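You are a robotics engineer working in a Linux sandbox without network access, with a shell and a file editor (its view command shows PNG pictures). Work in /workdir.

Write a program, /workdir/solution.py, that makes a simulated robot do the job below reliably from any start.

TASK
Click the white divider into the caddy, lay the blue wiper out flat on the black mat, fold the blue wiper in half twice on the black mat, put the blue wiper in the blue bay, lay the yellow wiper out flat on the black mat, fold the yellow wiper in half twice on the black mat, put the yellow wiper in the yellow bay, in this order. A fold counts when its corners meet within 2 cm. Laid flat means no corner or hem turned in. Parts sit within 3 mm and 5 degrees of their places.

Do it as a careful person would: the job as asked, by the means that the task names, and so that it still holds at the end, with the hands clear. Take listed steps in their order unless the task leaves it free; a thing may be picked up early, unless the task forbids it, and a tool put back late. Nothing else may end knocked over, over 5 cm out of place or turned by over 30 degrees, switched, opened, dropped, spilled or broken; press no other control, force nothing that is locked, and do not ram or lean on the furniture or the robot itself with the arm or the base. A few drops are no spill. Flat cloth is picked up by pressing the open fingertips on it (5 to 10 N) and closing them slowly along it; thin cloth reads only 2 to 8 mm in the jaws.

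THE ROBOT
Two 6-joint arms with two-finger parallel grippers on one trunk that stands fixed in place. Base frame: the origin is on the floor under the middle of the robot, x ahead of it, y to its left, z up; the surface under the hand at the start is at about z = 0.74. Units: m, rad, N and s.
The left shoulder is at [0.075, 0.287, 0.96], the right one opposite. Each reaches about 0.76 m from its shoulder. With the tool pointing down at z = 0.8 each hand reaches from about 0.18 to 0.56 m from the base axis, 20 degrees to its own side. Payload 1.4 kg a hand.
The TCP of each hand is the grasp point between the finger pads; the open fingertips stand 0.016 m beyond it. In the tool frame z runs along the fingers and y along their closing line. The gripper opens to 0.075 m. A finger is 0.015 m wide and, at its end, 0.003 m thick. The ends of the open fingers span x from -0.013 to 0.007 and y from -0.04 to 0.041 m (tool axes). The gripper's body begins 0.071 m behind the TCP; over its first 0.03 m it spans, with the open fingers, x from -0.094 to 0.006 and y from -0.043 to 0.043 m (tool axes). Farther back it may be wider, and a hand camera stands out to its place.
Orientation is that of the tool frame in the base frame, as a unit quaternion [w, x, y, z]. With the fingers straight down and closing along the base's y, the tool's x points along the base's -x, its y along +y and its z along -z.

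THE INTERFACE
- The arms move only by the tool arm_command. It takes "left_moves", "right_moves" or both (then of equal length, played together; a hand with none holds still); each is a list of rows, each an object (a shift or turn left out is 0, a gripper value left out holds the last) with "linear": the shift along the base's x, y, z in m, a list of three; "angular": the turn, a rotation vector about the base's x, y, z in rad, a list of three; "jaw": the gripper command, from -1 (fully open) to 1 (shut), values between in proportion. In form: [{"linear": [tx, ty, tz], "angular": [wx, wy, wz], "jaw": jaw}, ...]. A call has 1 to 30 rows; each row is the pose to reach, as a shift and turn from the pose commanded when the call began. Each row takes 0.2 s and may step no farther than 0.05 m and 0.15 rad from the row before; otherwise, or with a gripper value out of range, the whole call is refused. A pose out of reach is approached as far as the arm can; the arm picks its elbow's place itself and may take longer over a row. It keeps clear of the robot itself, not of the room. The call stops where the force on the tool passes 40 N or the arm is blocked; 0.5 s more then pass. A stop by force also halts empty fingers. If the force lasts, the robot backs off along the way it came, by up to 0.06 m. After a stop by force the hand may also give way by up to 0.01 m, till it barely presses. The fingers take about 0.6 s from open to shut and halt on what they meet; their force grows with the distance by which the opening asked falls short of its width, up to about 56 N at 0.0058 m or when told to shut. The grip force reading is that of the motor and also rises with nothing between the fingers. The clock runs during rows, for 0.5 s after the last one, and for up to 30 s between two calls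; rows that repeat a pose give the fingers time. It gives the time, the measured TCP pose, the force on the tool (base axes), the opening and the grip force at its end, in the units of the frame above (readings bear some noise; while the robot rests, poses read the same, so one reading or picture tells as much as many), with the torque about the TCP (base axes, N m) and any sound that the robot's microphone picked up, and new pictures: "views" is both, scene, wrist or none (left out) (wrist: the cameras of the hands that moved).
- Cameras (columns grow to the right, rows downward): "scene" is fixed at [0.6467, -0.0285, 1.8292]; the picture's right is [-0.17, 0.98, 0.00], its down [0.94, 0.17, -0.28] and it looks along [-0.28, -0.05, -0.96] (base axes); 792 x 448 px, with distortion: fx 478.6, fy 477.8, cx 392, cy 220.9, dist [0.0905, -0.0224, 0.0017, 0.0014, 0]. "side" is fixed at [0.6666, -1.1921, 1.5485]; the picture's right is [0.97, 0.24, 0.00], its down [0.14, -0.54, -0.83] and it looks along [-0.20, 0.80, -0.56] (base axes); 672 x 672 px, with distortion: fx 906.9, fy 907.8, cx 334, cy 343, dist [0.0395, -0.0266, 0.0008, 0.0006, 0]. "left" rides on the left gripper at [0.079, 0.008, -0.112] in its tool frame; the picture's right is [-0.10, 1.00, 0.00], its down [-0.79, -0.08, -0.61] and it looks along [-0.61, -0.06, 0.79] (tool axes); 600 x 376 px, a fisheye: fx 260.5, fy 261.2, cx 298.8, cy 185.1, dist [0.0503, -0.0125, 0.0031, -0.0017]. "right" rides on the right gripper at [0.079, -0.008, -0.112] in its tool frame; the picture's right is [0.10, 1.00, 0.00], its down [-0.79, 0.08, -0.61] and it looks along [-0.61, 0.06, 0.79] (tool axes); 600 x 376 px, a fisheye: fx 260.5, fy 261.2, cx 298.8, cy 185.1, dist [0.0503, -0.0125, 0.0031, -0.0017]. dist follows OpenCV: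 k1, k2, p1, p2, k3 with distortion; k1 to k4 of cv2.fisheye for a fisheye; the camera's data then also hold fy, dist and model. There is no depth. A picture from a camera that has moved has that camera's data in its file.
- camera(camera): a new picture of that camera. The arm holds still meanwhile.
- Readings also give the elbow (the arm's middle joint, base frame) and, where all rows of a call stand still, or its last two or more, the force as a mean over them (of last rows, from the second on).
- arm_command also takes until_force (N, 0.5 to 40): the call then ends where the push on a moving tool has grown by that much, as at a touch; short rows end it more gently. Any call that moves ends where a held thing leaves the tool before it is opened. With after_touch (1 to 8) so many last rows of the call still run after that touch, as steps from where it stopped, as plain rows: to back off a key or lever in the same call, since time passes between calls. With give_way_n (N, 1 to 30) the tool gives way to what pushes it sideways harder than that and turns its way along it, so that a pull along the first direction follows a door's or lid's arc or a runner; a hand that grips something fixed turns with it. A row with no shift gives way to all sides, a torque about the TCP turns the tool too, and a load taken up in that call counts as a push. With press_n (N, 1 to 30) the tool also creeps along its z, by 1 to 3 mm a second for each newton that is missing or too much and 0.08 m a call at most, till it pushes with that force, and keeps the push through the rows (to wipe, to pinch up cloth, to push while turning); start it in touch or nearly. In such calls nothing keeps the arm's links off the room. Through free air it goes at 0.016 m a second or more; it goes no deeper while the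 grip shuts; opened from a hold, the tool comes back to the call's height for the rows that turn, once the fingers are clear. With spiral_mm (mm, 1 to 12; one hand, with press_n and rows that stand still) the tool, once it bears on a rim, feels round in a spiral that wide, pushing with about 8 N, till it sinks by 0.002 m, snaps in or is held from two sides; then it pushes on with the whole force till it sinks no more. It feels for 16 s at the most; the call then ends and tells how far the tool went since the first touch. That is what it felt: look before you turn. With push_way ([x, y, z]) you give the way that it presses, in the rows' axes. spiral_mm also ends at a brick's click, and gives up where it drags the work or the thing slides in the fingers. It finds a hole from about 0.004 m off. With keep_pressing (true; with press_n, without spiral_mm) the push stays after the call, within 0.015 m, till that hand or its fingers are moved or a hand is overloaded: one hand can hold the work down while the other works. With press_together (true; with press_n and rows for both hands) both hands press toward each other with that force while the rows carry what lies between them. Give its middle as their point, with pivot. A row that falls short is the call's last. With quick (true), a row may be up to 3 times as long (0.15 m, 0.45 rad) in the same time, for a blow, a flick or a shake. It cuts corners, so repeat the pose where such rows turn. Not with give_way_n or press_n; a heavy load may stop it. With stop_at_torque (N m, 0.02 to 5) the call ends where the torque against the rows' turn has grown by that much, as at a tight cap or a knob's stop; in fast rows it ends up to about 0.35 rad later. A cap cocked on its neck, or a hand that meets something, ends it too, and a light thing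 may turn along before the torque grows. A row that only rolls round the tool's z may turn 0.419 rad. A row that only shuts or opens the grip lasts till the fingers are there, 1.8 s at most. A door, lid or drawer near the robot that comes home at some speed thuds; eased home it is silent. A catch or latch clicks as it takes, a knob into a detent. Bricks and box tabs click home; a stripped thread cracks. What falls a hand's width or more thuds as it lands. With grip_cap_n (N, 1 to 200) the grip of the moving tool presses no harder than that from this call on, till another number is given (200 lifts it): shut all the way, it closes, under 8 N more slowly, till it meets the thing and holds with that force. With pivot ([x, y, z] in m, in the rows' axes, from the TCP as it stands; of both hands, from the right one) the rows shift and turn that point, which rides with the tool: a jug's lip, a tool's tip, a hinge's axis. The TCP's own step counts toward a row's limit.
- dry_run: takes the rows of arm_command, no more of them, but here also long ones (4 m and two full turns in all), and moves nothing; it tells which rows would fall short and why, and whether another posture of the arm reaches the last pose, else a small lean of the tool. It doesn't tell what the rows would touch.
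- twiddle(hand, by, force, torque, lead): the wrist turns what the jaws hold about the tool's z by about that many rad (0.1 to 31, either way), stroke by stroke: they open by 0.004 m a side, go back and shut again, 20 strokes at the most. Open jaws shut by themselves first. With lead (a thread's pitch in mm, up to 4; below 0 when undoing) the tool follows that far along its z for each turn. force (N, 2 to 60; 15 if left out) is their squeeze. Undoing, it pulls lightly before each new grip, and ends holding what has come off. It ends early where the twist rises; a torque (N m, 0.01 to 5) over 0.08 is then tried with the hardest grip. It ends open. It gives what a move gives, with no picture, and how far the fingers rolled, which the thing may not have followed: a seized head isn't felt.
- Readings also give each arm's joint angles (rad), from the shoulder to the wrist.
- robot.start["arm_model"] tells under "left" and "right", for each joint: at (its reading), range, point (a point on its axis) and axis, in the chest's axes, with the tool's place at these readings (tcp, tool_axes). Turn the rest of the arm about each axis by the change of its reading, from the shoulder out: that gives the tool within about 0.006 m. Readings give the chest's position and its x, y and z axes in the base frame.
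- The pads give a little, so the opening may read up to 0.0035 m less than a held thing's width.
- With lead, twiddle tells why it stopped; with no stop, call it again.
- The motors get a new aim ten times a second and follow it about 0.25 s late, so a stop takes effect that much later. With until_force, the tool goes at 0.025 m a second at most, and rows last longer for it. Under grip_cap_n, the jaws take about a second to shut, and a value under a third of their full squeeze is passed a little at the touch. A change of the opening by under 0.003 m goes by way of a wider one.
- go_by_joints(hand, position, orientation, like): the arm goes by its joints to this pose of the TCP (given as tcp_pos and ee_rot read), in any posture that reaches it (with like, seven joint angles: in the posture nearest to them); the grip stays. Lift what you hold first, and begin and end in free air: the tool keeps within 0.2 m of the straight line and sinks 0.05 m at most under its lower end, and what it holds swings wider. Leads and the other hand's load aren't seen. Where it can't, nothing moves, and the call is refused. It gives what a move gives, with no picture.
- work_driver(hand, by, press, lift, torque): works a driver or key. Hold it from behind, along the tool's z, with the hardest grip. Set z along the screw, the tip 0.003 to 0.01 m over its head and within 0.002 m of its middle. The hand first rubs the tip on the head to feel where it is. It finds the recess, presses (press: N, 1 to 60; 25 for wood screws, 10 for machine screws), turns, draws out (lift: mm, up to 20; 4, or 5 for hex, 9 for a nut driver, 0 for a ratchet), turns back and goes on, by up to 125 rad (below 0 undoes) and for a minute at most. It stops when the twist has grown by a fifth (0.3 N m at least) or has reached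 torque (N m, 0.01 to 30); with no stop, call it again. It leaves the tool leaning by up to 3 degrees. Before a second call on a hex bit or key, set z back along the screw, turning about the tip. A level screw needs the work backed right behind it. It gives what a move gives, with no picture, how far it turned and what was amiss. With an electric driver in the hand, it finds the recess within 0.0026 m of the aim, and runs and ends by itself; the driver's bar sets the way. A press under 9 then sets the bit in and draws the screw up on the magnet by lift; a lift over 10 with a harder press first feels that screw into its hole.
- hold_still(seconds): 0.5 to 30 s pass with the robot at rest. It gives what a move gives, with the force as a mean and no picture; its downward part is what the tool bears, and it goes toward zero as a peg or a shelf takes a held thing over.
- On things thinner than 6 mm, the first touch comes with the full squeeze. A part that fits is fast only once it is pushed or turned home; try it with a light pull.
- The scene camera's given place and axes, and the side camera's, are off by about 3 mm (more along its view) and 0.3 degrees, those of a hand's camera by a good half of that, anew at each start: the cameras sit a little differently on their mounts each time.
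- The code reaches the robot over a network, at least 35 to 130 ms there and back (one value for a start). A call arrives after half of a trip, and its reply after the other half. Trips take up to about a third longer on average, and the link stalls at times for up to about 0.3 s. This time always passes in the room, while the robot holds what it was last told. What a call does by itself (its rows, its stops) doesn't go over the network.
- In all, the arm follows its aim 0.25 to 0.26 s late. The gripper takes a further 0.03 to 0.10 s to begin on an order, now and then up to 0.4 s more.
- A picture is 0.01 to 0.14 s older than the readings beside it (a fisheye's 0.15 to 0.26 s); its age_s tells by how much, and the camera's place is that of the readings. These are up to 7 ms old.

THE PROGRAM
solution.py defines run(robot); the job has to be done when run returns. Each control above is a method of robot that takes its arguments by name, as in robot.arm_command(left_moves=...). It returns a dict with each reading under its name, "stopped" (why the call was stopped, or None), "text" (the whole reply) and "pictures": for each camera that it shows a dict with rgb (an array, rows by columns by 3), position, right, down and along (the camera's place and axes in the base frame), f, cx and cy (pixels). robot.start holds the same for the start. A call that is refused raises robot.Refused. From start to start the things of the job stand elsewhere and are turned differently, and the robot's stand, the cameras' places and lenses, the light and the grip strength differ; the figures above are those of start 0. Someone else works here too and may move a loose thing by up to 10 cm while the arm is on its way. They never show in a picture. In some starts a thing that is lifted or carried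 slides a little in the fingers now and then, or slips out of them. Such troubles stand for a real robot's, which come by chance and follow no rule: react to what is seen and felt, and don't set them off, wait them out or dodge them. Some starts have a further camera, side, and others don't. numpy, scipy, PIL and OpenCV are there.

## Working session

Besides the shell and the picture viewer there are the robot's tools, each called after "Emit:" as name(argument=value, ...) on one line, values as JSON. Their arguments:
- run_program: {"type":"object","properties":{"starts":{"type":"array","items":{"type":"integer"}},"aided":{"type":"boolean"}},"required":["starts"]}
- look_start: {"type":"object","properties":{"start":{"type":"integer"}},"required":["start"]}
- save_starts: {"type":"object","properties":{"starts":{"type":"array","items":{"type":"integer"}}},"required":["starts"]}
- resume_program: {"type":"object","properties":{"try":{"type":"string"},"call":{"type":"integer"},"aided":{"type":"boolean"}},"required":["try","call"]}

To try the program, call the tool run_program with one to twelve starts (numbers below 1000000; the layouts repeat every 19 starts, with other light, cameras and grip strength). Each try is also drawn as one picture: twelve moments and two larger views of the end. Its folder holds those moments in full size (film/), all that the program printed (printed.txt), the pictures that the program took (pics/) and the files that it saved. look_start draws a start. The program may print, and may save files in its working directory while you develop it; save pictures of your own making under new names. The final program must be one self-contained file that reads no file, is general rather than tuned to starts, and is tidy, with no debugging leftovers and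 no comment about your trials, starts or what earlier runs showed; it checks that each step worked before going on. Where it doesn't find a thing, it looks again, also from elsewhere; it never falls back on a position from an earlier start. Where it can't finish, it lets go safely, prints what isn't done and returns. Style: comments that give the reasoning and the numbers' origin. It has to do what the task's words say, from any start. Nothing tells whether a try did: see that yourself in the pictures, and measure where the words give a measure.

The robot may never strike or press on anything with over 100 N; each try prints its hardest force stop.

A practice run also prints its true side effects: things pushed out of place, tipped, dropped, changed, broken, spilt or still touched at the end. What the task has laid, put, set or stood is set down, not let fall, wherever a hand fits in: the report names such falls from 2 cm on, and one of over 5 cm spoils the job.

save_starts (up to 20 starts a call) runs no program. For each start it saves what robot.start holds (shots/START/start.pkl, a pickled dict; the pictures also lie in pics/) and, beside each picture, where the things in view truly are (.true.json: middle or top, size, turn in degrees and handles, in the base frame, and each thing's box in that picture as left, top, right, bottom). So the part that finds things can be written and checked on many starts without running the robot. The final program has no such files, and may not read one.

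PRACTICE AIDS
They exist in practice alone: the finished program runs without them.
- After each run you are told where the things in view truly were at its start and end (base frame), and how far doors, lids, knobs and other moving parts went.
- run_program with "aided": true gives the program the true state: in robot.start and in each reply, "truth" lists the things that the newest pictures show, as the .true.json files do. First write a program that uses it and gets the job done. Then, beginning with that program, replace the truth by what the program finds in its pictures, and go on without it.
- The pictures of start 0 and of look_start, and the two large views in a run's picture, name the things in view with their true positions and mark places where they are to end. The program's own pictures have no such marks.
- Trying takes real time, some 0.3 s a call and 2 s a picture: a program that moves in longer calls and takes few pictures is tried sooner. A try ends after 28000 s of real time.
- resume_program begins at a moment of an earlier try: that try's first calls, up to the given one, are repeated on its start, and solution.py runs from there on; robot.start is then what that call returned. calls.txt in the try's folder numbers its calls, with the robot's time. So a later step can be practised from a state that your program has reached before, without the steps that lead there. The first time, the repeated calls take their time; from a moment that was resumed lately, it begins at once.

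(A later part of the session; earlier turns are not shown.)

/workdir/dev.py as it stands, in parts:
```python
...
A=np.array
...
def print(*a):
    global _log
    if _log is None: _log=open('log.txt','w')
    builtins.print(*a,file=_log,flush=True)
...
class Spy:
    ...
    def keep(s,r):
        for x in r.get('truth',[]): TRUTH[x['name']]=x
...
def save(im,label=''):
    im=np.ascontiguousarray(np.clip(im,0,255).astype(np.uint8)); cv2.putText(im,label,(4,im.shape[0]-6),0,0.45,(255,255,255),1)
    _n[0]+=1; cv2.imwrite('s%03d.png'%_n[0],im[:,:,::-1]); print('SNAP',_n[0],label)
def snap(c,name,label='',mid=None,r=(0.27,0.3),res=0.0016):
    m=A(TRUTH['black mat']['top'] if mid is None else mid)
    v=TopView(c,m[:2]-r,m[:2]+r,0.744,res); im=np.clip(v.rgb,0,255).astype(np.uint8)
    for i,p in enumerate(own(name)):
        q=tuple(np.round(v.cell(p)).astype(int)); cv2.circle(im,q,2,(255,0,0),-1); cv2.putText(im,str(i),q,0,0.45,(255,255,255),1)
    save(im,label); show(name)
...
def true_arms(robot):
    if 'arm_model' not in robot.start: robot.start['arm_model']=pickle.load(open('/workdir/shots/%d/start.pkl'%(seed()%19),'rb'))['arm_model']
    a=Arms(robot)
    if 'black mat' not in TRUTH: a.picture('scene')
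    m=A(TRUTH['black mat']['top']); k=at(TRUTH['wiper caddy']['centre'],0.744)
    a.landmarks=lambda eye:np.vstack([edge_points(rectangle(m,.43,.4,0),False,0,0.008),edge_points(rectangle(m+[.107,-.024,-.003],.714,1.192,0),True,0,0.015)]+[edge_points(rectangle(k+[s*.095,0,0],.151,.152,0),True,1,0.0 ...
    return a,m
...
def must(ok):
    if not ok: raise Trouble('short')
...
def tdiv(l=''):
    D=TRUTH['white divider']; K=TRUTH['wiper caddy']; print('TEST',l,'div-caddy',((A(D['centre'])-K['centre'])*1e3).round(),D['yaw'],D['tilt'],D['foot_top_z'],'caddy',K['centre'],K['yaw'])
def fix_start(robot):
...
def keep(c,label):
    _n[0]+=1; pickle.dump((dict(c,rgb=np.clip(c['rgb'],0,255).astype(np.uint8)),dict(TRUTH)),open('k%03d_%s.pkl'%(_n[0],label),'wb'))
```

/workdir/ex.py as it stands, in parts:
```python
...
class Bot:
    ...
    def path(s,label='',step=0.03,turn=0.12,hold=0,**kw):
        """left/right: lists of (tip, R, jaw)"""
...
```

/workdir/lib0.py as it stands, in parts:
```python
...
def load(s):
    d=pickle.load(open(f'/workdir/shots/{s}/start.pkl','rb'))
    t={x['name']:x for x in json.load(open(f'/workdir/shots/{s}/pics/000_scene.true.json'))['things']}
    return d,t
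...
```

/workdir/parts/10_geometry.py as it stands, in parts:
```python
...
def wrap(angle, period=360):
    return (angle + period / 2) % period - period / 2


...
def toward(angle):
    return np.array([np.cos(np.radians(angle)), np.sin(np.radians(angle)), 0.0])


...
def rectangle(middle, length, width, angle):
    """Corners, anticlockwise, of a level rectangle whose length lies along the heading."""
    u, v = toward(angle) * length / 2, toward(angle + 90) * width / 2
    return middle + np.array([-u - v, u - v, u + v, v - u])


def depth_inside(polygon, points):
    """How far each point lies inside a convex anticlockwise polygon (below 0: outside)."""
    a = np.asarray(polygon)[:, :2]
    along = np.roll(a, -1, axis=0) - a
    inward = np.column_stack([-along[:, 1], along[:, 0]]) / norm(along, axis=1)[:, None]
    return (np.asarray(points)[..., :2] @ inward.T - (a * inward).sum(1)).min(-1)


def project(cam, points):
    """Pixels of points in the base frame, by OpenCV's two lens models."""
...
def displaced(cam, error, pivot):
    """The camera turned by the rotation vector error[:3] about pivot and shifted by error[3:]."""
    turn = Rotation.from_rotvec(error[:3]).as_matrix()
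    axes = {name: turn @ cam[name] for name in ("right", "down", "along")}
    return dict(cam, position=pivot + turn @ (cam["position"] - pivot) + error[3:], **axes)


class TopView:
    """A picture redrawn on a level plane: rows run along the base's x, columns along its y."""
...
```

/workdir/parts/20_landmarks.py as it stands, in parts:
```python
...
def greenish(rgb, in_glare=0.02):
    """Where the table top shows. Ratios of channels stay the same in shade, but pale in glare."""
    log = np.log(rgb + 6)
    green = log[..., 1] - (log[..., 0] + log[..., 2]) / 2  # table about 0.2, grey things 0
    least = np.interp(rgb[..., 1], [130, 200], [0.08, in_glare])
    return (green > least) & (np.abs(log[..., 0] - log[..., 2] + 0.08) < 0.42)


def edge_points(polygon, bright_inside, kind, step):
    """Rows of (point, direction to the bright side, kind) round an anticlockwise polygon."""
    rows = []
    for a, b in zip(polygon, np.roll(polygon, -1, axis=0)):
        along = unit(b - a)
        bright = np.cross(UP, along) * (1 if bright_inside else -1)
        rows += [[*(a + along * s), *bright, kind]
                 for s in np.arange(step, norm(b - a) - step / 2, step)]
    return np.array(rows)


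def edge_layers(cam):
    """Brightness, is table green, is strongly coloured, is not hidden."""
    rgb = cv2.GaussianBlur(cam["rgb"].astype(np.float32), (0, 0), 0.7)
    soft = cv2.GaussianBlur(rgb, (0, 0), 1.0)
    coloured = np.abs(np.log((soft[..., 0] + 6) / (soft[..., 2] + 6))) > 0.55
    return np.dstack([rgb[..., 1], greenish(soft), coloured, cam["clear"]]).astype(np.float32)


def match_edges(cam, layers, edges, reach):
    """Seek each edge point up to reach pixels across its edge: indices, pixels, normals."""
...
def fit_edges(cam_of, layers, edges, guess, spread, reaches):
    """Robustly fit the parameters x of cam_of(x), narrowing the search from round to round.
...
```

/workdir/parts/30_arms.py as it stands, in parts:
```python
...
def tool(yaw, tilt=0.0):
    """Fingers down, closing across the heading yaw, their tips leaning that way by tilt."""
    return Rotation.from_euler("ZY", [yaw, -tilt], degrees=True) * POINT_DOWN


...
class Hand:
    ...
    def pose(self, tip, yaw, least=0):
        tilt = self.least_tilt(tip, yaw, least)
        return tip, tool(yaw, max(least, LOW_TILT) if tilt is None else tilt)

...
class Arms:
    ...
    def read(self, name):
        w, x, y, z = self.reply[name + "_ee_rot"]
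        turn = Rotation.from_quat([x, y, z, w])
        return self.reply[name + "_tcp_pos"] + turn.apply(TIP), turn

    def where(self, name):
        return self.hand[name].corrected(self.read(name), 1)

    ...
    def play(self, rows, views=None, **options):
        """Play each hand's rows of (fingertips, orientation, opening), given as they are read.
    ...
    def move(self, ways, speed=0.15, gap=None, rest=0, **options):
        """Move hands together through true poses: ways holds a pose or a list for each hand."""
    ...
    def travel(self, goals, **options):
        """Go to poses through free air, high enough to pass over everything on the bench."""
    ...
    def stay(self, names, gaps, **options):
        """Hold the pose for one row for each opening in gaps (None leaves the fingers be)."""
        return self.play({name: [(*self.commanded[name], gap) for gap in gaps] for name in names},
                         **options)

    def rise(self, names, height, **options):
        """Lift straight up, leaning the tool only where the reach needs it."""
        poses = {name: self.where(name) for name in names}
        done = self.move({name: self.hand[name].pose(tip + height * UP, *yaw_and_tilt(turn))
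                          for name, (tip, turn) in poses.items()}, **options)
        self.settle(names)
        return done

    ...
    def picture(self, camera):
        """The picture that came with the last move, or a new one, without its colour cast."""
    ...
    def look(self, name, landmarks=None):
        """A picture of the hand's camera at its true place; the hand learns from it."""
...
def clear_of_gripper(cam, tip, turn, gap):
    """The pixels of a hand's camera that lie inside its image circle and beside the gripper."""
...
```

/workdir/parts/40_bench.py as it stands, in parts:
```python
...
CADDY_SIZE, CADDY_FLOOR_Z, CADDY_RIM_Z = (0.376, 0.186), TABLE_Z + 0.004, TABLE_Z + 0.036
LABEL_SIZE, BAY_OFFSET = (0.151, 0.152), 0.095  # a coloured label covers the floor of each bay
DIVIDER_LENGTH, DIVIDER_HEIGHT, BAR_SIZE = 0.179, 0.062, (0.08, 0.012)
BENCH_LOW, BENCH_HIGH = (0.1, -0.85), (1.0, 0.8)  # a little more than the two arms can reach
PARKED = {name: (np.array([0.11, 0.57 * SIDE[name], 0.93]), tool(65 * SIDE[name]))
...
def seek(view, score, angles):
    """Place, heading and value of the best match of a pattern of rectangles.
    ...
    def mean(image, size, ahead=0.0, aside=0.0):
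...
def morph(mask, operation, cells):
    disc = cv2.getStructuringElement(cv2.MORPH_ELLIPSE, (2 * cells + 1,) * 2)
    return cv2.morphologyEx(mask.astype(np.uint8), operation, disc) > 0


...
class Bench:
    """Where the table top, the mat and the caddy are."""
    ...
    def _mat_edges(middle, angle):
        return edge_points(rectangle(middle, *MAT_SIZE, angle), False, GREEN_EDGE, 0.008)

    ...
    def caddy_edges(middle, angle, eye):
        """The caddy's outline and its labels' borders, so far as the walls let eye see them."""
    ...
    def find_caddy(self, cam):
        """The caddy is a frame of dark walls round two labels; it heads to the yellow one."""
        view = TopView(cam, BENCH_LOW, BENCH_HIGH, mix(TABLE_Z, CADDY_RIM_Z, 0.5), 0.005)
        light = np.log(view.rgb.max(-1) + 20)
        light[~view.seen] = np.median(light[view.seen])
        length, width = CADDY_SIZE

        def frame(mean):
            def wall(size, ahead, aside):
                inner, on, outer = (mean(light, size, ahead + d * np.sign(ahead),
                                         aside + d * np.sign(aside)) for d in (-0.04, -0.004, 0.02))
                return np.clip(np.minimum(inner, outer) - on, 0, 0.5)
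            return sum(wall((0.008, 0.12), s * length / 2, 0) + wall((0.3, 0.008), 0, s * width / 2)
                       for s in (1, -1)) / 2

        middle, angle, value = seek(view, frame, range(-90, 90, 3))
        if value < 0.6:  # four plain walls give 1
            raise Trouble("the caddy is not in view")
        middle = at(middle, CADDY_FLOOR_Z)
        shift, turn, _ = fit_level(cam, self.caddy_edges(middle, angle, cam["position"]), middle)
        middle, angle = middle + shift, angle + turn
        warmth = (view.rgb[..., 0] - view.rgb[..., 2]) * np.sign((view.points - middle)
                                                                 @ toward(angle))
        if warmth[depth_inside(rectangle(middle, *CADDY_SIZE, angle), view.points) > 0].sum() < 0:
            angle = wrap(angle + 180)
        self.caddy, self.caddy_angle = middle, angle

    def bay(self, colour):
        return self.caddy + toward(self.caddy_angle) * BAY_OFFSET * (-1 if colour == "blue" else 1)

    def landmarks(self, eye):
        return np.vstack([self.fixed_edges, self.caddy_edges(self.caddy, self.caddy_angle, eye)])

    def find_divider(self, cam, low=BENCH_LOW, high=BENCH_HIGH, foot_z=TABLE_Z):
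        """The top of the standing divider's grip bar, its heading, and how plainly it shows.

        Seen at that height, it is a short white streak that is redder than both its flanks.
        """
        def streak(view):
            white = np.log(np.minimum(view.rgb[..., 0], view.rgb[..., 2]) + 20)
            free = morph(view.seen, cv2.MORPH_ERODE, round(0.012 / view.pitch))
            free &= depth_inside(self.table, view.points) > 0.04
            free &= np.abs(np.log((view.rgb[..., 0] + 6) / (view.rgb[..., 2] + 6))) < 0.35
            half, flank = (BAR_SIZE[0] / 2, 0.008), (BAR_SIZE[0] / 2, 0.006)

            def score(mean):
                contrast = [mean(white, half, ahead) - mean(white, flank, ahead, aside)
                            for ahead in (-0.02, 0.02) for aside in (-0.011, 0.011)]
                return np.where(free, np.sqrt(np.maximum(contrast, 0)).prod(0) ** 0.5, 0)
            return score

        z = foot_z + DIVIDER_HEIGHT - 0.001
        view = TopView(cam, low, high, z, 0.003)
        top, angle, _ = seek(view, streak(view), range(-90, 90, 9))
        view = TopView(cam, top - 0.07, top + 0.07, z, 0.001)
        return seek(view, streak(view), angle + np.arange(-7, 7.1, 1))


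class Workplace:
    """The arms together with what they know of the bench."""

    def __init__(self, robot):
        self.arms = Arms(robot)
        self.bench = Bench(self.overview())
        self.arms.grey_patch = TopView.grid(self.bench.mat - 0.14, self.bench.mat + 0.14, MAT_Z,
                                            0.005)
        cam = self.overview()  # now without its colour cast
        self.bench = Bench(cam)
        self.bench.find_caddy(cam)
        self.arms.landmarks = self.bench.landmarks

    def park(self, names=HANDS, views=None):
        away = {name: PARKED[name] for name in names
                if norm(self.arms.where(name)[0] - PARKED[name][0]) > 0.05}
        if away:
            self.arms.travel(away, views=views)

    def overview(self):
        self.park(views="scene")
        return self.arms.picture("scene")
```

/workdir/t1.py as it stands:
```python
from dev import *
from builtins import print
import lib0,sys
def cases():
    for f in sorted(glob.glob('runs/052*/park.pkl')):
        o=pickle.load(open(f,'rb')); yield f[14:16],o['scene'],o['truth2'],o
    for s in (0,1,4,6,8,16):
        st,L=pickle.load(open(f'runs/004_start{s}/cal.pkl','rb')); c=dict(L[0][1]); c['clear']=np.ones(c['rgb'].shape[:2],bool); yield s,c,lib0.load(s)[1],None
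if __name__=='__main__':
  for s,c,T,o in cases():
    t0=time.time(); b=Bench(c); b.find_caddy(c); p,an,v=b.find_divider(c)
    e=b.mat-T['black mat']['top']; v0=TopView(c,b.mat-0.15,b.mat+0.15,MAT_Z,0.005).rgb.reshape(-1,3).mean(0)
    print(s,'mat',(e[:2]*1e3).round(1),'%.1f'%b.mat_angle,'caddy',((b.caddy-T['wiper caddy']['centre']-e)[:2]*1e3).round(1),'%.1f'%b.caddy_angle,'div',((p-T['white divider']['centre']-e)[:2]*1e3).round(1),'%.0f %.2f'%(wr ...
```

View /workdir/tmp/a.png

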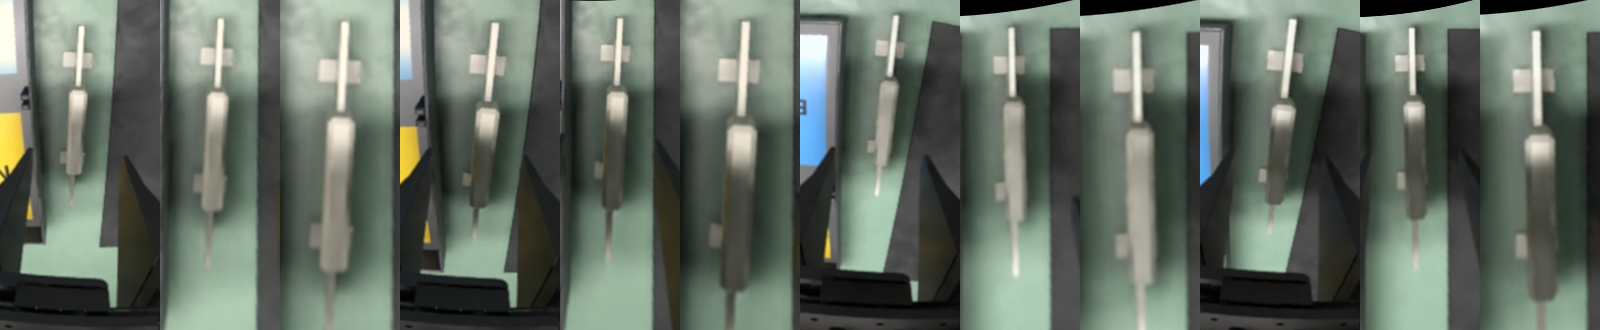

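```bash
cd /workdir; python3 - <<'E'
p='parts/40_bench.py'; s=open(p).read()
a=s.index("    def find_divider"); b=s.index("class Workplace")
s=s[:a].rstrip()+"\n\n\n"+s[b:]
s=s.replace("DIVIDER_LENGTH, DIVIDER_HEIGHT, BAR_SIZE = 0.179, 0.062, (0.08, 0.012)\n","")
open(p,'w').write(s)
E
cat > parts/50_divider.py <<'E'
# ----------------------------------------------------------------------------------------------
# The divider: a 3 mm plate on two feet, with a grip bar on the middle of its upper edge.
# ----------------------------------------------------------------------------------------------

PLATE_LENGTH, PLATE_HEIGHT, BAR_HEIGHT = 0.179, 0.054, 0.062


def whiteness(rgb):
    """Higher on the divider, even in the hand's shadow, than on the table or the mat."""
    red, green, blue = np.moveaxis(np.log(rgb + 15), -1, 0)
    return green + 3 * np.minimum(red - green, 0.05) - 2 * np.maximum(np.abs(red - blue) - 0.3, 0)


def find_bar(cam, bench, low=BENCH_LOW, high=BENCH_HIGH, ruled_out=()):
    """The top of the standing divider's 80 by 14 mm bar and its heading, or None."""
    def streak(view):
        white = whiteness(view.rgb)
        free = morph(view.seen, cv2.MORPH_ERODE, round(0.012 / view.pitch))
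        free &= depth_inside(bench.table, view.points) > 0.04
        for place in ruled_out:
            free &= norm(view.points - place, axis=-1) > 0.04

        def score(mean):
            contrasts = []
            for end in (1, -1):
                bar = mean(white, (0.038, 0.009), 0.02 * end)
                for side in (1, -1):
                    contrasts.append(bar - mean(white, (0.04, 0.006), 0.02 * end, 0.012 * side))
                contrasts.append(bar - sum(mean(white, (0.008, 0.004), 0.047 * end, 0.006 * side)
                                           for side in (1, -1)) / 2)
            return free * np.maximum(contrasts, 0).prod(0) ** (1 / len(contrasts))
        return score

    view = TopView(cam, low, high, TABLE_Z + BAR_HEIGHT - 0.001, 0.003)
    top, angle, _ = seek(view, streak(view), range(-90, 90, 9))
    view = TopView(cam, top - 0.07, top + 0.07, top[2], 0.001)
    top, angle, contrast = seek(view, streak(view), angle + np.arange(-7, 7.1))
    print("TEST bar", top, angle, contrast)
    return (top, angle) if contrast > 0.3 else None


def find_plate(cam, middle, angle):
    """The middle of the plate's upper edge and its heading, from a guess at both, or None.

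    The end behind the heading lies straight under the hand's camera, out of the hand's shadow.
    """
    end = middle - toward(angle) * PLATE_LENGTH / 2
    view = TopView(cam, end - 0.055, end + 0.055, end[2], 0.0004)
    light = np.log(view.rgb[..., 0] + 15)
    near = norm(view.points - end, axis=-1) < 0.012

    def score(mean):
        tip = mean(light, (0.004, 0.002), 0.002) - mean(light, (0.004, 0.002), -0.002)
        ridge = mean(light, (0.042, 0.003), 0.021)
        left, right = (ridge - mean(light, (0.042, 0.002), 0.021, s * 0.003) for s in (1, -1))
        return near * np.cbrt(np.maximum([tip, left, right], 0).prod(0))

    end, angle, contrast = seek(view, score, angle + np.arange(-4, 4.1, 0.5))
    print("TEST plate", (end + toward(angle) * PLATE_LENGTH / 2 - middle) * 1e3, angle, contrast)
    return (end + toward(angle) * PLATE_LENGTH / 2, angle) if contrast > 0.15 else None


E
cat > t2.py <<'E'
from t1 import *
import dev; dev.print=lambda *a: print('%.2f'%a[-1],end=' ')
for s,c,T,o in cases():
    b=Bench(c); e=b.mat-T['black mat']['top']; r=find_bar(c,b); D=T['white divider']
    print(s,((r[0]-D['centre']-e)[:2]*1e3).round(1),wrap(r[1]-D['yaw'],180),end=' | ')
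    if o:
        b.caddy=at(A(T['wiper caddy']['centre'])+e,0.744); b.caddy_angle=0; c=o['right']; tip=o['right_read'][0]
        x,_,f=fit_edges(lambda x:displaced(c,x,tip),edge_layers(c),b.landmarks(c['position']),np.zeros(6),np.diag([0.06]*3+[0.012]*3)**2,(30,20,10,5,3,3)); c=displaced(c,x,tip)
        p=A(D['centre']); r=find_bar(c,b,p-0.15,p+0.15); print(len(f),((r[0]-D['centre']-e)[:2]*1e3).round(1),wrap(r[1]-D['yaw'],180),end=' | ')
        r=find_plate(c,at(r[0],0.794),r[1]); print(((r[0]-D['centre']-e)[:2]*1e3).round(1),wrap(r[1]-D['yaw'],180),end='')
    print()
E
python3 t2.py
```

```text
1.10 19 [-189.3  -69.7] -86.0 | 0.82 212 [-78.3 -72.7] -79.0 | 0.16 [-83.1 -61.6] -83.0
0.91 20 [-1.9  1.3] -4.0 | 0.83 265 [-4.9  1.3] 0.0 | 0.00 Traceback (most recent call last):
  File "/workdir/t2.py", line 10, in <module>
    r=find_plate(c,at(r[0],0.794),r[1]); print(((r[0]-D['centre']-e)[:2]*1e3).round(1),wrap(r[1]-D['yaw'],180),end='')
                                                 ~^^^
TypeError: 'NoneType' object is not subscriptable
```

```bash
cd /workdir; python3 - <<'E'
p='parts/50_divider.py'; s=open(p).read()
s=s.replace('''        for place in ruled_out:''','''        free &= depth_inside(bench.caddy_outline(), view.points) < 0  # its lettering would match
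        for place in ruled_out:''')
s=s.replace('''                contrasts.append(bar - sum(mean(white, (0.008, 0.004), 0.047 * end, 0.006 * side)
                                           for side in (1, -1)) / 2)''','''                contrasts.append(bar - sum(mean(white, (0.008, 0.004), 0.044 * end, 0.006 * side)
                                           for side in (1, -1)) / 2)''')
open(p,'w').write(s)
p='parts/40_bench.py'; s=open(p).read()
s=s.replace('''    def bay(self''','''    def caddy_outline(self):
        return rectangle(self.caddy, *CADDY_SIZE, self.caddy_angle)

    def bay(self''')
open(p,'w').write(s)
E
cat > t2.py <<'E'
from t1 import *
import dev; dev.print=lambda *a: print('%.2f'%a[-1],end=' ')
ims=[]
for s,c,T,o in cases():
    b=Bench(c); e=b.mat-T['black mat']['top']; b.caddy=at(A(T['wiper caddy']['centre'])+e,0.744); b.caddy_angle=0; r=find_bar(c,b); D=T['white divider']
    print(s,((r[0]-D['centre']-e)[:2]*1e3).round(1),wrap(r[1]-D['yaw'],180),end=' | ')
    if o:
        c=o['right']; tip=o['right_read'][0]
        x,_,f=fit_edges(lambda x:displaced(c,x,tip),edge_layers(c),b.landmarks(c['position']),np.zeros(6),np.diag([0.06]*3+[0.012]*3)**2,(30,20,10,5,3,3)); c=displaced(c,x,tip)
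        p=A(D['centre']); r=find_bar(c,b,p-0.15,p+0.15); print(len(f),((r[0]-D['centre']-e)[:2]*1e3).round(1),wrap(r[1]-D['yaw'],180),end=' | ')
        r=find_plate(c,at(r[0],0.794),r[1]); ims.append(c['rgb'][:260,240:360])
        if r: print(((r[0]-D['centre']-e)[:2]*1e3).round(1),wrap(r[1]-D['yaw'],180),end='')
    print()
cv2.imwrite('tmp/a.png',np.hstack(ims)[:,:,::-1])
E
python3 t2.py
```

```text
0.89 19 [-1.3  2.3] 0.0 | 0.72 212 [-50.3   1.3] 3.0 | 0.00 
0.91 20 [-1.9  1.3] -4.0 | 0.84 265 [-3.9  1.3] 0.0 | 0.00 
0.93 21 [-0.9  1.9] 0.0 | 0.99 246 [-1.9 -0.1] 0.0 | 0.85 [10.   0.1] -0.5
0.83 22 [1.5 0.1] 1.0 | 0.91 225 [-0.5  1.1] 0.0 | 1.01 [3.3 0.5] 0.0
0.73 23 [ 0.1 -0.1] 1.0 | 0.92 282 [0.1 0.9] 0.0 | 1.02 [3.1 0.3] 0.0
0.92 24 [-0.   1.5] 1.0 | 0.92 249 [-0.   1.5] 1.0 | 0.82 [-1.   0.9] 0.5
0.74 25 [-1.8  0.9] -1.0 | 0.80 269 [-43.8  -0.1] -3.0 | 0.00 
0.95 26 [0.4 1.9] 0.0 | 0.75 232 [-1.6  0.9] 0.0 | 0.89 [8.2 1.1] 0.5
0.93 27 [-1.6  1.3] 1.0 | 0.83 343 [-1.6  1.3] 1.0 | 0.84 [1.1 1.5] 0.5
0.63 28 [-1.3 -0.4] 1.0 | 0.80 230 [-39.3   2.6] 5.0 | 0.00 
0.61 29 [1.6 0.2] 1.0 | 1.03 329 [ 23.6 -41.8] 1.0 | 0.00 
0.85 30 [ 0.7 -0.8] -3.0 | 0.77 249 [ 74.7 -46.8] 0.0 | 0.13 
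1.00 0 [-67.  -34.1] 3.0 | 
0.90 1 [-0.   1.1] 0.0 | 
0.65 4 [-0.   1.5] 0.0 | 
0.49 6 [138.3 522.1] 72.0 | 
0.93 8 [ 0.1 -0.8] 0.0 | 
0.82 16 [-0.8  1.1] -2.0 | 
```

View /workdir/tmp/a.png

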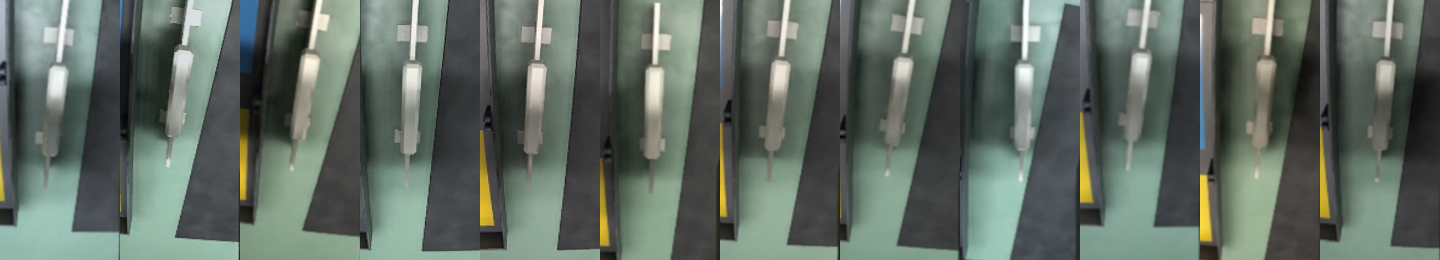

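```bash
cd /workdir; python3 - <<'E'
p='parts/50_divider.py'; s=open(p).read()
a=s.index("        def score(mean):\n            contrasts"); b=s.index("        return score")
s=s[:a]+'''        def score(mean):
            sides = [mean(white, (0.018, 0.003), ahead, 0.004 * side)
                     - mean(white, (0.018, 0.005), ahead, 0.012 * side)
                     for ahead in (-0.029, -0.01, 0.01, 0.029) for side in (1, -1)]
            ends = [sum(mean(white, (0.01, 0.003), 0.033 * end, 0.004 * side)
                        - mean(white, (0.008, 0.003), 0.044 * end, 0.005 * side)
                        for side in (1, -1)) / 2 for end in (1, -1)]
            return free * np.maximum(sides + 2 * ends, 0).prod(0) ** (1 / 12)
'''+s[b:]
s=s.replace("green + 3 * np.minimum","green + 2 * np.minimum")
s=s.replace("        free &= depth_inside(bench.table","        free &= ~coloured(view.rgb)\n        free &= depth_inside(bench.table")
s=s.replace("near = norm(view.points - end, axis=-1) < 0.012","near = (norm(view.points - end, axis=-1) < 0.012) & morph(view.seen, cv2.MORPH_ERODE, 8)")
open(p,'w').write(s)
p='parts/20_landmarks.py'; s=open(p).read()
s=s.replace("    coloured = np.abs(np.log((soft[..., 0] + 6) / (soft[..., 2] + 6))) > 0.55\n","").replace("greenish(soft), coloured, cam[\"clear\"]]).astype(np.float32)","greenish(soft), coloured(soft), cam[\"clear\"]])")
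s=s.replace("def edge_points(",'''def coloured(rgb):
    """Where something is strongly blue or yellow."""
    return np.abs(np.log((rgb[..., 0] + 6) / (rgb[..., 2] + 6))) > 0.55


def edge_points(''')
open(p,'w').write(s)
E
python3 t2.py
```

```text
0.69 19 [-1.3  1.3] 3.0 | 0.58 212 [-1.3 -0.7] -1.0 | 0.32 [3.5 2.2] 2.0
0.78 20 [-1.9  0.3] -1.0 | 0.63 265 [-4.9  0.3] -1.0 | 0.00 
0.74 21 [-0.9  1.9] 0.0 | 0.77 246 [-1.9 -0.1] 1.0 | 0.00 
0.64 22 [1.5 0.1] 0.0 | 0.75 225 [-0.5  1.1] 0.0 | 0.41 [7.2 2.8] 2.0
0.57 23 [0.1 0.9] 0.0 | 0.77 282 [0.1 0.9] -1.0 | 0.39 [6.8 0.6] 0.5
0.74 24 [-0.   1.5] 1.0 | 0.75 249 [-0.   0.5] 1.0 | 0.48 [2.6 1.5] 1.0
0.59 25 [-1.8  0.9] 0.0 | 0.66 269 [ 0.2 -0.1] 0.0 | 0.36 [10.3  3.3] 2.5
0.77 26 [0.4 1.9] 0.0 | 0.60 232 [-1.6  0.9] 0.0 | 0.00 
0.74 27 [-1.6  1.3] 0.0 | 0.70 343 [-1.6  1.3] 1.0 | 0.37 [4.9 0.7] -0.5
0.49 28 [-1.3 -0.4] 0.0 | 0.64 230 [-0.3  0.6] 0.0 | 0.00 
0.49 29 [1.6 0.2] 0.0 | 0.56 329 [-45.4  -2.8] 8.0 | 0.00 
0.73 30 [ 0.7 -0.8] 0.0 | 0.54 249 [-45.3  -1.8] 7.0 | 0.00 
0.74 0 [-2.   0.9] -2.0 | 
0.71 1 [1.  0.1] 0.0 | 
0.52 4 [-0.   1.5] 0.0 | 
0.35 6 [6.3 0.1] 0.0 | 
0.75 8 [ 1.1 -0.8] 0.0 | 
0.64 16 [-0.8  1.1] -2.0 | 
```

```bash
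cd /workdir; sed -i 's/cv2.MORPH_ERODE, 8)/cv2.MORPH_ERODE, 4)/' parts/50_divider.py; cat > solution.py <<'E'
import sys; sys.path.insert(0,'/workdir')
from dev import *
@guard
def run(robot):
    w=Workplace(robot); a,b=w.arms,w.bench; h='right'; OFF=0.022
    top,ang=find_bar(w.overview(),b); mid=at(top,0.794)
    for up in(0.06,0.022):
        p=mid-toward(ang)*OFF
        must(a.travel({h:a.hand[h].pose(p+up*UP,ang)},gap=0.05,views='wrist')); c=a.look(h); keep(c,'hover')
        mid,ang=find_plate(c,mid,ang)
    p=mid-toward(ang)*OFF-0.009*UP
    must(a.move({h:(p,tool(ang))},speed=0.06,rest=1)); a.stay([h],[0.03,0.015,0,0],views='wrist'); c=a.look(h); keep(c,'grip'); save(c['rgb'][:200,200:400],'grip'); tdiv('grip')
    mid,ang=find_plate(c,mid,ang)
    t,R=a.where(h); print('TEST in hand',(t-p)*1e3,(R*tool(ang).inv()).as_rotvec(degrees=True))
    yaw=wrap(b.caddy_angle,180)-90; S=Rotation.from_euler('z',yaw-ang,degrees=True); R1=S*R
    goal=at(b.caddy,0.794+0.044); q=goal+S.apply(t-mid); inh=R.inv().apply(mid-t)
    must(a.move({h:[(t+0.05*UP,R),(q+0.004*UP,R1)]},speed=0.1,rest=2,views='wrist'))
    E=lambda eye:b.caddy_edges(b.caddy,b.caddy_angle,eye)
    for k in range(3):
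        c=a.look(h,E); keep(c,'over'); tdiv('over'); t,R=a.where(h); m,an=find_plate(c,t+R.apply(inh),yaw); print('TEST off',(m-goal)*1e3,an-yaw,(R*R1.inv()).as_rotvec(degrees=True))
        if k<2: p0,R0=a.commanded[h]; a.play({h:[(p0+goal-m,R1*R.inv()*R0,None)]*3},views='wrist')
    save(c['rgb'][:200,200:400],'over')
    a.stay([h],[None]*5,press_n=4,views='wrist'); tdiv('touch'); save(a.picture(h)['rgb'][:200,200:400],'touch')
    a.stay([h],[None]*10,press_n=15,spiral_mm=5,views='wrist'); tdiv('spiral'); save(a.picture(h)['rgb'][:200,200:400],'spiral')
    a.stay([h],[None]*8,press_n=20,views='wrist'); tdiv('press'); c=a.look(h,E); keep(c,'in')
    a.stay([h],[0.03,0.04]); a.rise([h],0.06,views='wrist'); c=a.look(h,E); keep(c,'done'); save(c['rgb'][:200,200:400],'done'); tdiv('done')
E
```

```text
(no output)
```

Emit:
run_program(starts=[19,29], aided=true)

```text
start 19: the program ran to its end; ended at 44 s after 15 calls; force stops 0; side effects: none; picture: runs/054_start19/film.png
truly, at the start (base frame, m): white divider middle [0.473, -0.329, 0.771], turned -3.0 degrees; blue wiper middle [0.311, 0.233, 0.759], its own corners [[0.251, 0.325, 0.741], [0.273, 0.221, 0.741], [0.31, 0.146, 0.741], [0.39, 0.306, 0.743]], 31% lying open; black mat top [0.47, -0.09, 0.743], turned -90.0 degrees; blue bay top [0.356, -0.46, 0.744], turned -90.0 degrees; yellow wiper middle [0.608, 0.206, 0.757], its own corners [[0.574, 0.253, 0.741], [0.655, 0.202, 0.741], [0.692, 0.13, 0.741], [0.486, 0.208, 0.741]], 33% lying open; yellow bay top [0.544, -0.46, 0.744], turned -90.0 degrees; wiper caddy middle [0.45, -0.46, 0.758], turned -90.0 degrees
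truly, at the end (base frame, m): white divider middle [0.45, -0.46, 0.775], turned -90.0 degrees; blue wiper middle [0.311, 0.233, 0.759], its own corners [[0.251, 0.325, 0.741], [0.273, 0.221, 0.741], [0.31, 0.146, 0.741], [0.39, 0.306, 0.743]], 31% lying open; black mat top [0.47, -0.09, 0.743], turned -90.0 degrees; blue bay top [0.356, -0.46, 0.744], turned -90.0 degrees; yellow wiper middle [0.608, 0.206, 0.757], its own corners [[0.574, 0.253, 0.741], [0.655, 0.202, 0.741], [0.692, 0.13, 0.741], [0.486, 0.208, 0.741]], 33% lying open; yellow bay top [0.544, -0.46, 0.744], turned -90.0 degrees; wiper caddy middle [0.45, -0.46, 0.758], turned -90.0 degrees; folded blue t-shirt middle [0.452, 0.801, 0.769], turned -89.0 degrees; folded blue t-shirt middle [0.46, 0.792, 0.749], turned -91.0 degrees

start 29: the program ran to its end; ended at 42 s after 15 calls; force stops 0; side effects: none; picture: runs/054_start29/film.png
truly, at the start (base frame, m): white divider middle [0.292, -0.375, 0.771], turned -179.0 degrees; blue wiper middle [0.279, 0.178, 0.761], its own corners [[0.22, 0.261, 0.741], [0.244, 0.174, 0.741], [0.274, 0.081, 0.741], [0.348, 0.257, 0.743]], 31% lying open; black mat top [0.42, -0.14, 0.743], turned -90.0 degrees; blue bay top [0.306, -0.51, 0.744], turned -90.0 degrees; yellow wiper middle [0.552, 0.156, 0.757], its own corners [[0.547, 0.228, 0.741], [0.605, 0.148, 0.741], [0.592, 0.043, 0.744], [0.429, 0.215, 0.741]], 36% lying open; yellow bay top [0.494, -0.51, 0.744], turned -90.0 degrees; wiper caddy middle [0.4, -0.51, 0.758], turned -90.0 degrees
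truly, at the end (base frame, m): white divider middle [0.4, -0.509, 0.771], turned 91.0 degrees; blue wiper middle [0.279, 0.178, 0.761], its own corners [[0.22, 0.261, 0.741], [0.244, 0.174, 0.741], [0.274, 0.081, 0.741], [0.348, 0.257, 0.743]], 31% lying open; black mat top [0.42, -0.14, 0.743], turned -90.0 degrees; blue bay top [0.313, -0.692, 0.744], turned -89.0 degrees; yellow wiper middle [0.552, 0.156, 0.757], its own corners [[0.547, 0.228, 0.741], [0.605, 0.148, 0.741], [0.592, 0.043, 0.744], [0.429, 0.215, 0.741]], 36% lying open; yellow bay top [0.501, -0.69, 0.744], turned -89.0 degrees; wiper caddy middle [0.407, -0.691, 0.758], turned -89.0 degrees; folded blue t-shirt middle [0.402, 0.751, 0.769], turned -89.0 degrees; folded blue t-shirt middle [0.41, 0.742, 0.749], turned -91.0 degrees
```

```bash
/workdir/lg 054 190 'TEST|>>|stay|Err|line' 120
```

```text
15:05:17
TEST bar [ 0.466 -0.332  0.801] 0.0 0.6968536376953125
TEST plate [-1.9227 -1.2841  0.    ] -3.0 0.5087640881538391
TEST plate [3.  0.2 0. ] -3.0 0.5823619365692139
#7 stay t25(+1.6) | r [0.4458, -0.329, 0.801] F[-1.29, -0.16, 0.03] gap 13.2 g56
TEST grip div-caddy [ 24. 130.  13.] -2.0 1 [0.74, 0.803] caddy [0.45, -0.46, 0.758] -90.0
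TEST plate [ 0.6375 -1.0199  0.    ] -2.5 0.7353093028068542
TEST in hand [-0.1747  0.0044 -2.0135] [ 0.2004 -0.0939 -0.8618]
TEST over div-caddy [ 0.  0. 58.] -90.0 1 [0.784, 0.847] caddy [0.45, -0.46, 0.758] -90.0
TEST plate [-1.781   0.2065  0.    ] -90.72347106613499 0.7355121970176697
TEST off [ 0.7449  3.3122 -0.0541] -0.5 [-1.1745  0.3103  0.2539]
TEST over div-caddy [ 0. -3. 57.] -91.0 2 [0.782, 0.849] caddy [0.45, -0.46, 0.758] -90.0
TEST plate [-1.7619 -0.1803  0.    ] -91.22347106613499 0.7418178915977478
TEST off [ 0.0484  0.0367 -0.1548] -1.0 [-0.1204 -0.1388 -0.279 ]
TEST over div-caddy [-1. -3. 57.] -90.0 2 [0.781, 0.849] caddy [0.45, -0.46, 0.758] -90.0
TEST plate [-1.381  -0.5935  0.    ] -90.72347106613499 0.7259973883628845
TEST off [ 0.2839 -0.3154 -0.8174] -0.5 [-0.0272  0.1722  0.0168]
#11 stay t35(+2.1) | r [0.4464, -0.4403, 0.839] F[-0.3, 0.51, 1.27] gap 13.2 g56
TEST touch div-caddy [-1. -3. 51.] -90.0 2 [0.775, 0.843] caddy [0.45, -0.46, 0.758] -90.0
#12 stay t40(+4.8) | r [0.4477, -0.4358, 0.8041] F[-0.05, 0.93, 5.09] gap 13.2 g56
      >> the right tool went since the first touch: [0.0008, 0.0017, -0.004]
      >> heard: snap
      >> stopped in row 10 (right hand): it sank and bears again, or is held from two sides; the commanded pose is now the measured one
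TEST spiral div-caddy [ 0.  0. 17.] -90.0 0 [0.744, 0.806] caddy [0.45, -0.46, 0.758] -90.0
#13 stay t42(+2.2) | r [0.4473, -0.4357, 0.8018] F[1.87, -1.94, 17.91] gap 13.0 g56
TEST press div-caddy [ 0.  0. 17.] -90.0 0 [0.744, 0.806] caddy [0.45, -0.46, 0.758] -90.0
#14 stay t43(+1.2) | r [0.4473, -0.4359, 0.792] F[-0.39, -0.22, 3.39] gap 39.9 g0
TEST done div-caddy [ 0.  0. 17.] -90.0 0 [0.744, 0.806] caddy [0.45, -0.46, 0.758] -90.0
TEST bar [ 0.291 -0.379  0.801] 1.0 0.4988829493522644
TEST plate [-1.3898 -0.581   0.    ] 0.5 0.5733809471130371
TEST plate [-0.2  0.2  0. ] 0.5 0.6234742403030396
#7 stay t24(+1.6) | r [0.2666, -0.3726, 0.7994] F[-0.56, -0.2, 0.45] gap 13.1 g57
TEST grip div-caddy [-108.  135.   13.] -179.0 0 [0.74, 0.802] caddy [0.4, -0.51, 0.758] -90.0
TEST plate [ 0.2   -0.962  0.   ] -0.5 0.6863383054733276
TEST in hand [-0.2247 -0.0975 -0.7746] [0.1206 0.4688 0.9163]
TEST over div-caddy [ -6. 180.  38.] 92.0 12 [0.747, 0.845] caddy [0.408, -0.667, 0.758] -90.0
TEST plate [-1.0381  3.418   0.    ] -88.83847955279955 0.3466239273548126
TEST off [-1.0563 14.0645  4.898 ] 1.0 [ 3.2475 -0.0904  0.5945]
TEST over div-caddy [ -6. 181.  33.] 91.0 10 [0.745, 0.837] caddy [0.407, -0.679, 0.758] -89.0
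TEST plate [-1.381   3.8012  0.    ] -90.33847955279955 0.33477479219436646
TEST off [-2.3169  4.7684  0.7371] -0.5 [ 0.9052  0.1507 -0.4242]
TEST over div-caddy [ -6. 181.  32.] 91.0 9 [0.745, 0.836] caddy [0.407, -0.684, 0.758] -89.0
TEST plate [-0.619   3.8056  0.    ] -89.33847955279955 0.2868027985095978
TEST off [-0.9307  0.4284  0.5054] 0.5 [ 0.0073  0.717  -0.2026]
#11 stay t34(+2.1) | r [0.4009, -0.4817, 0.8364] F[-0.32, 4.08, 2.5] gap 13.1 g57
TEST touch div-caddy [ -6. 181.  29.] 91.0 9 [0.742, 0.832] caddy [0.407, -0.684, 0.758] -89.0
#12 stay t38(+3.8) | r [0.4, -0.4811, 0.8162] F[0.84, 2.95, 6.95] gap 13.1 g57
      >> the right tool went since the first touch: [-0.0017, -0.0003, -0.0165]
      >> stopped in row 10 (right hand): it sank and bears again, or is held from two sides; the commanded pose is now the measured one
TEST spiral div-caddy [ -7. 182.  13.] 91.0 0 [0.74, 0.802] caddy [0.407, -0.691, 0.758] -89.0
#13 stay t40(+2.2) | r [0.3998, -0.4797, 0.8137] F[-0.45, -0.66, 18.15] gap 13.1 g57
TEST press div-caddy [ -7. 182.  13.] 91.0 0 [0.74, 0.802] caddy [0.407, -0.691, 0.758] -89.0
#14 stay t41(+1.1) | r [0.3983, -0.4808, 0.8039] F[-1.77, 0.66, 4.55] gap 39.9 g0
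TEST done div-caddy [ -7. 182.  13.] 91.0 0 [0.74, 0.802] caddy [0.407, -0.691, 0.758] -89.0
15 44.3 s arm_command
15 42.1 s arm_command
```

View /workdir/tmp/a.png

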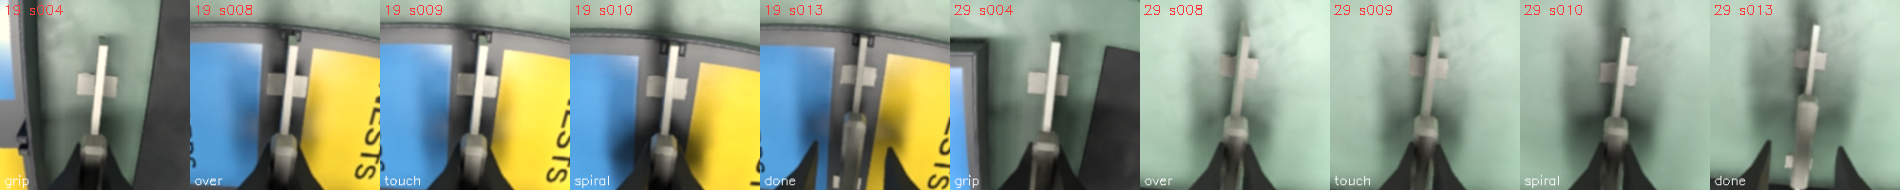

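```bash
cd /workdir; ls runs/054_start29/film; cat runs/054_start29/calls.txt | sed -n 4,9p; grep -A2 '^#8' runs/054_start29/log.txt | cut -c1-200; python3 - <<'E'
import cv2,glob,numpy as np
f=sorted(glob.glob('runs/054_start29/film/*'))
ims=[cv2.imread(x) for x in f[6:9]]; print(ims[0].shape)
cv2.imwrite('tmp/a.png',np.hstack([cv2.resize(i,None,fx=500/i.shape[1],fy=500/i.shape[1]) for i in ims]))
E
```

```text
00_0s.png
01_4s.png
02_4s.png
03_5s.png
04_9s.png
05_18s.png
06_18s.png
07_24s.png
08_30s.png
09_38s.png
10_38s.png
11_42s.png
4 17.6 s arm_command
5 20.1 s arm_command
6 22.0 s arm_command
7 23.6 s arm_command
8 28.4 s arm_command
9 30.2 s arm_command
#8  t28(+4.8) | r [0.4013, -0.4687, 0.8459] F[-2.6, 5.02, 0.7] gap 13.1 g57
TEST over div-caddy [ -6. 180.  38.] 92.0 12 [0.747, 0.845] caddy [0.408, -0.667, 0.758] -90.0
TEST plate [-1.0381  3.418   0.    ] -88.83847955279955 0.3466239273548126
(400, 640, 3)
```

View /workdir/tmp/a.png

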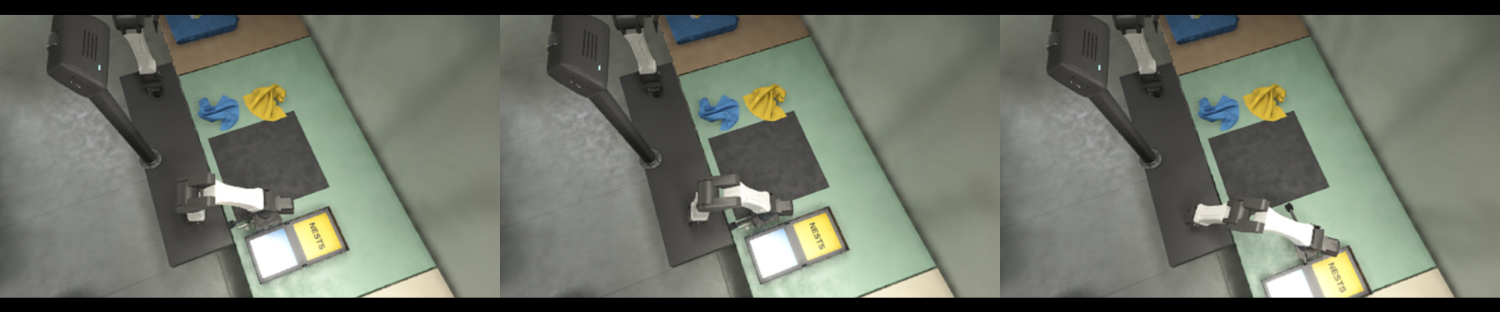

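```bash
cd /workdir; cat > t3.py <<'E'
from t1 import *
import dev
from scipy.optimize import least_squares
P=[]
for s in (0,1,4,6,8,16):
    st,L=pickle.load(open(f'runs/004_start{s}/cal.pkl','rb')); T=lib0.load(s)[1]
    for h,c,r in L[1:]:
        if h!='right' or norm(A(r['right_tcp_pos'])[:2]-T['wiper caddy']['centre'][:2])>0.22: continue
        w,x,y,z=r['right_ee_rot']; R=Rotation.from_quat([x,y,z,w]); tip=r['right_tcp_pos']+R.apply(TIP); c=dict(c); c['clear']=clear_of_gripper(c,tip,R,r['right_finger_gap']); P.append((c,T,tip))
for s,c,T,o in cases():
    if o: P.append((o['right'],T,o['right_read'][0]))
for f in sorted(glob.glob('runs/054_start19/k*.pkl')):
    c,T=pickle.load(open(f,'rb')); P.append((c,T,c['position']+0.15*c['along']))
def model(T,eye):
    m=A(T['black mat']['top']); k=at(T['wiper caddy']['centre'],0.744)
    E=np.vstack([Bench._mat_edges(m,0),Bench.caddy_edges(k,0,eye)]); n=len(Bench._mat_edges(m,0)); ax=np.abs(E[:,4])>0.5
    g=np.where(np.arange(len(E))<n,0,np.where(E[:,6]==0,np.where(E[:,2]>0.76,1,2),np.where(ax,3,np.where(np.abs(E[:,0]-k[0])<0.1,4,5))))
    return E,g
D=[]
for c,T,tip in P:
    E,g=model(T,c['position']); L=edge_layers(c)
    x,_,f=fit_edges(lambda x:displaced(c,x,tip),L,E,np.zeros(6),np.diag([0.06]*3+[0.012]*3)**2,(30,20,10,5,3,3)); c=displaced(c,x,tip); E,g=model(T,c['position'])
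    i,px,n=match_edges(c,L,E,3)
    if len(f)>120: D.append((c,tip,E[i],g[i],px,n))
print(len(P),len(D))
def res(d,v,x):
    c,tip,E,g,px,n=d; p=E[:,:3]+E[:,3:6]*v[g][:,None]*1e-3; p[:,2]+=1e-3*(v[6]*(g==1)+v[7]*(g>=3))
    return ((project(displaced(c,x,tip),p)-px)*n).sum(1)+v[8]
v=np.zeros(9); X=np.zeros((len(D),6))
for it in range(8):
    H=np.eye(9)*0.1; b=0.1*v; S=[]
    for d,x in zip(D,X):
        r=res(d,v,x); w=1/(1+(r/0.4)**2); Jv=np.column_stack([res(d,v+e,x)-r for e in np.eye(9)]); Jx=np.column_stack([(res(d,v,x+1e-4*e)-r)/1e-4 for e in np.eye(6)])
        K=np.linalg.solve(Jx.T@(Jx*w[:,None]),Jx.T*w); Jr=Jv-Jx@K@Jv; rr=r-Jx@K@r; H+=Jr.T@(Jr*w[:,None]); b=b+Jr.T@(w*rr); S.append((K,r,Jv))
    dv=-np.linalg.solve(H,b); v+=dv
    for x,(K,r,Jv) in zip(X,S): x-=K@(r+Jv@dv)
print('mat rim foot labely inner outer rimz labelz px',v.round(2))
r=np.concatenate([s[1] for s in S]); g=np.concatenate([d[3] for d in D]); print([(k,(g==k).sum(),np.percentile(r[g==k],[10,50,90]).round(2)) for k in range(6)])
print((X[-8:]*[57,57,57,1e3,1e3,1e3]).round(1))
E
python3 t3.py; grep look runs/054_start19/log.txt
```

```text
23 23
mat rim foot labely inner outer rimz labelz px [ 0.04 -1.17 -0.43  0.61  1.11 -0.67  0.42  2.24  0.08]
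[(0, np.int64(1797), array([-0.21, -0.  ,  0.24])), (1, np.int64(580), array([-0.45, -0.03,  0.47])), (2, np.int64(310), array([-0.39,  0.  ,  0.42])), (3, np.int64(1783), array([-0.28, -0.01,  0.46])), (4, np.int64(1033), array([-0.26,  0.  ,  0.38])), (5, np.int64(516), array([-0.22,  0.02,  0.21]))]
[[-0.   0.3  0.1  2.3 -0.3  0.5]
 [-0.   0.1  0.  -0.7 -0.4  1. ]
 [-0.1 -0.3  0.3 -1.6 -0.3  1. ]
 [ 0.3 -0.2 -0.  -0.8 -0.7  2.8]
 [ 0.2 -0.3 -0.  -1.1 -0.7  2.9]
 [ 0.4 -0.2 -0.  -0.9 -1.   2.7]
 [ 0.2 -0.  -0.  -0.1 -0.6  2.8]
 [ 0.1 -0.1 -0.  -0.3 -0.5  2.9]]
   look r [ 2.   1.8 -2. ] [-7.2 -1.1 -1.5] change [ 2.   1.8 -2. ] [-7.2 -1.1 -1.5] sd 0.6
   look r [ 2.   2.1 -2. ] [-4.8 -2.3 -1.9] change [ 0.   0.3 -0. ] [ 2.8 -1.  -0.1] sd 0.4
   look r [ 2.1  2.5 -2.1] [-4.6 -2.3 -2.2] change [ 0.1  0.4 -0.1] [ 0.3 -0.  -0.1] sd 0.5
   look r [ 2.1  1.6 -1.9] [-1.6  2.5 -3.2] change [-0.6  0.2  0.1] [ 2.9  2.9 -1.7] sd 0.4
   look r [ 1.9  1.6 -1.8] [-1.3  3.3 -2.9] change [-0.2 -0.   0.1] [0.2 0.7 0.2] sd 0.4
   look r [ 1.8  1.6 -1.9] [-1.2  3.3 -3.4] change [-0.1 -0.  -0. ] [ 0.   0.  -0.5] sd 0.4
   look r [ 2.4 -0.7 -1.8] [-2.8 -0.1 -7.1] change [ 0.5 -2.3  0.1] [-1.4 -3.2 -3.9] sd 0.3
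   look r [ 2.5 -1.  -1.9] [ -4.5  -0.8 -14.4] change [ 0.2 -0.8 -0. ] [-1.8 -1.3 -8.2] sd 0.3
```

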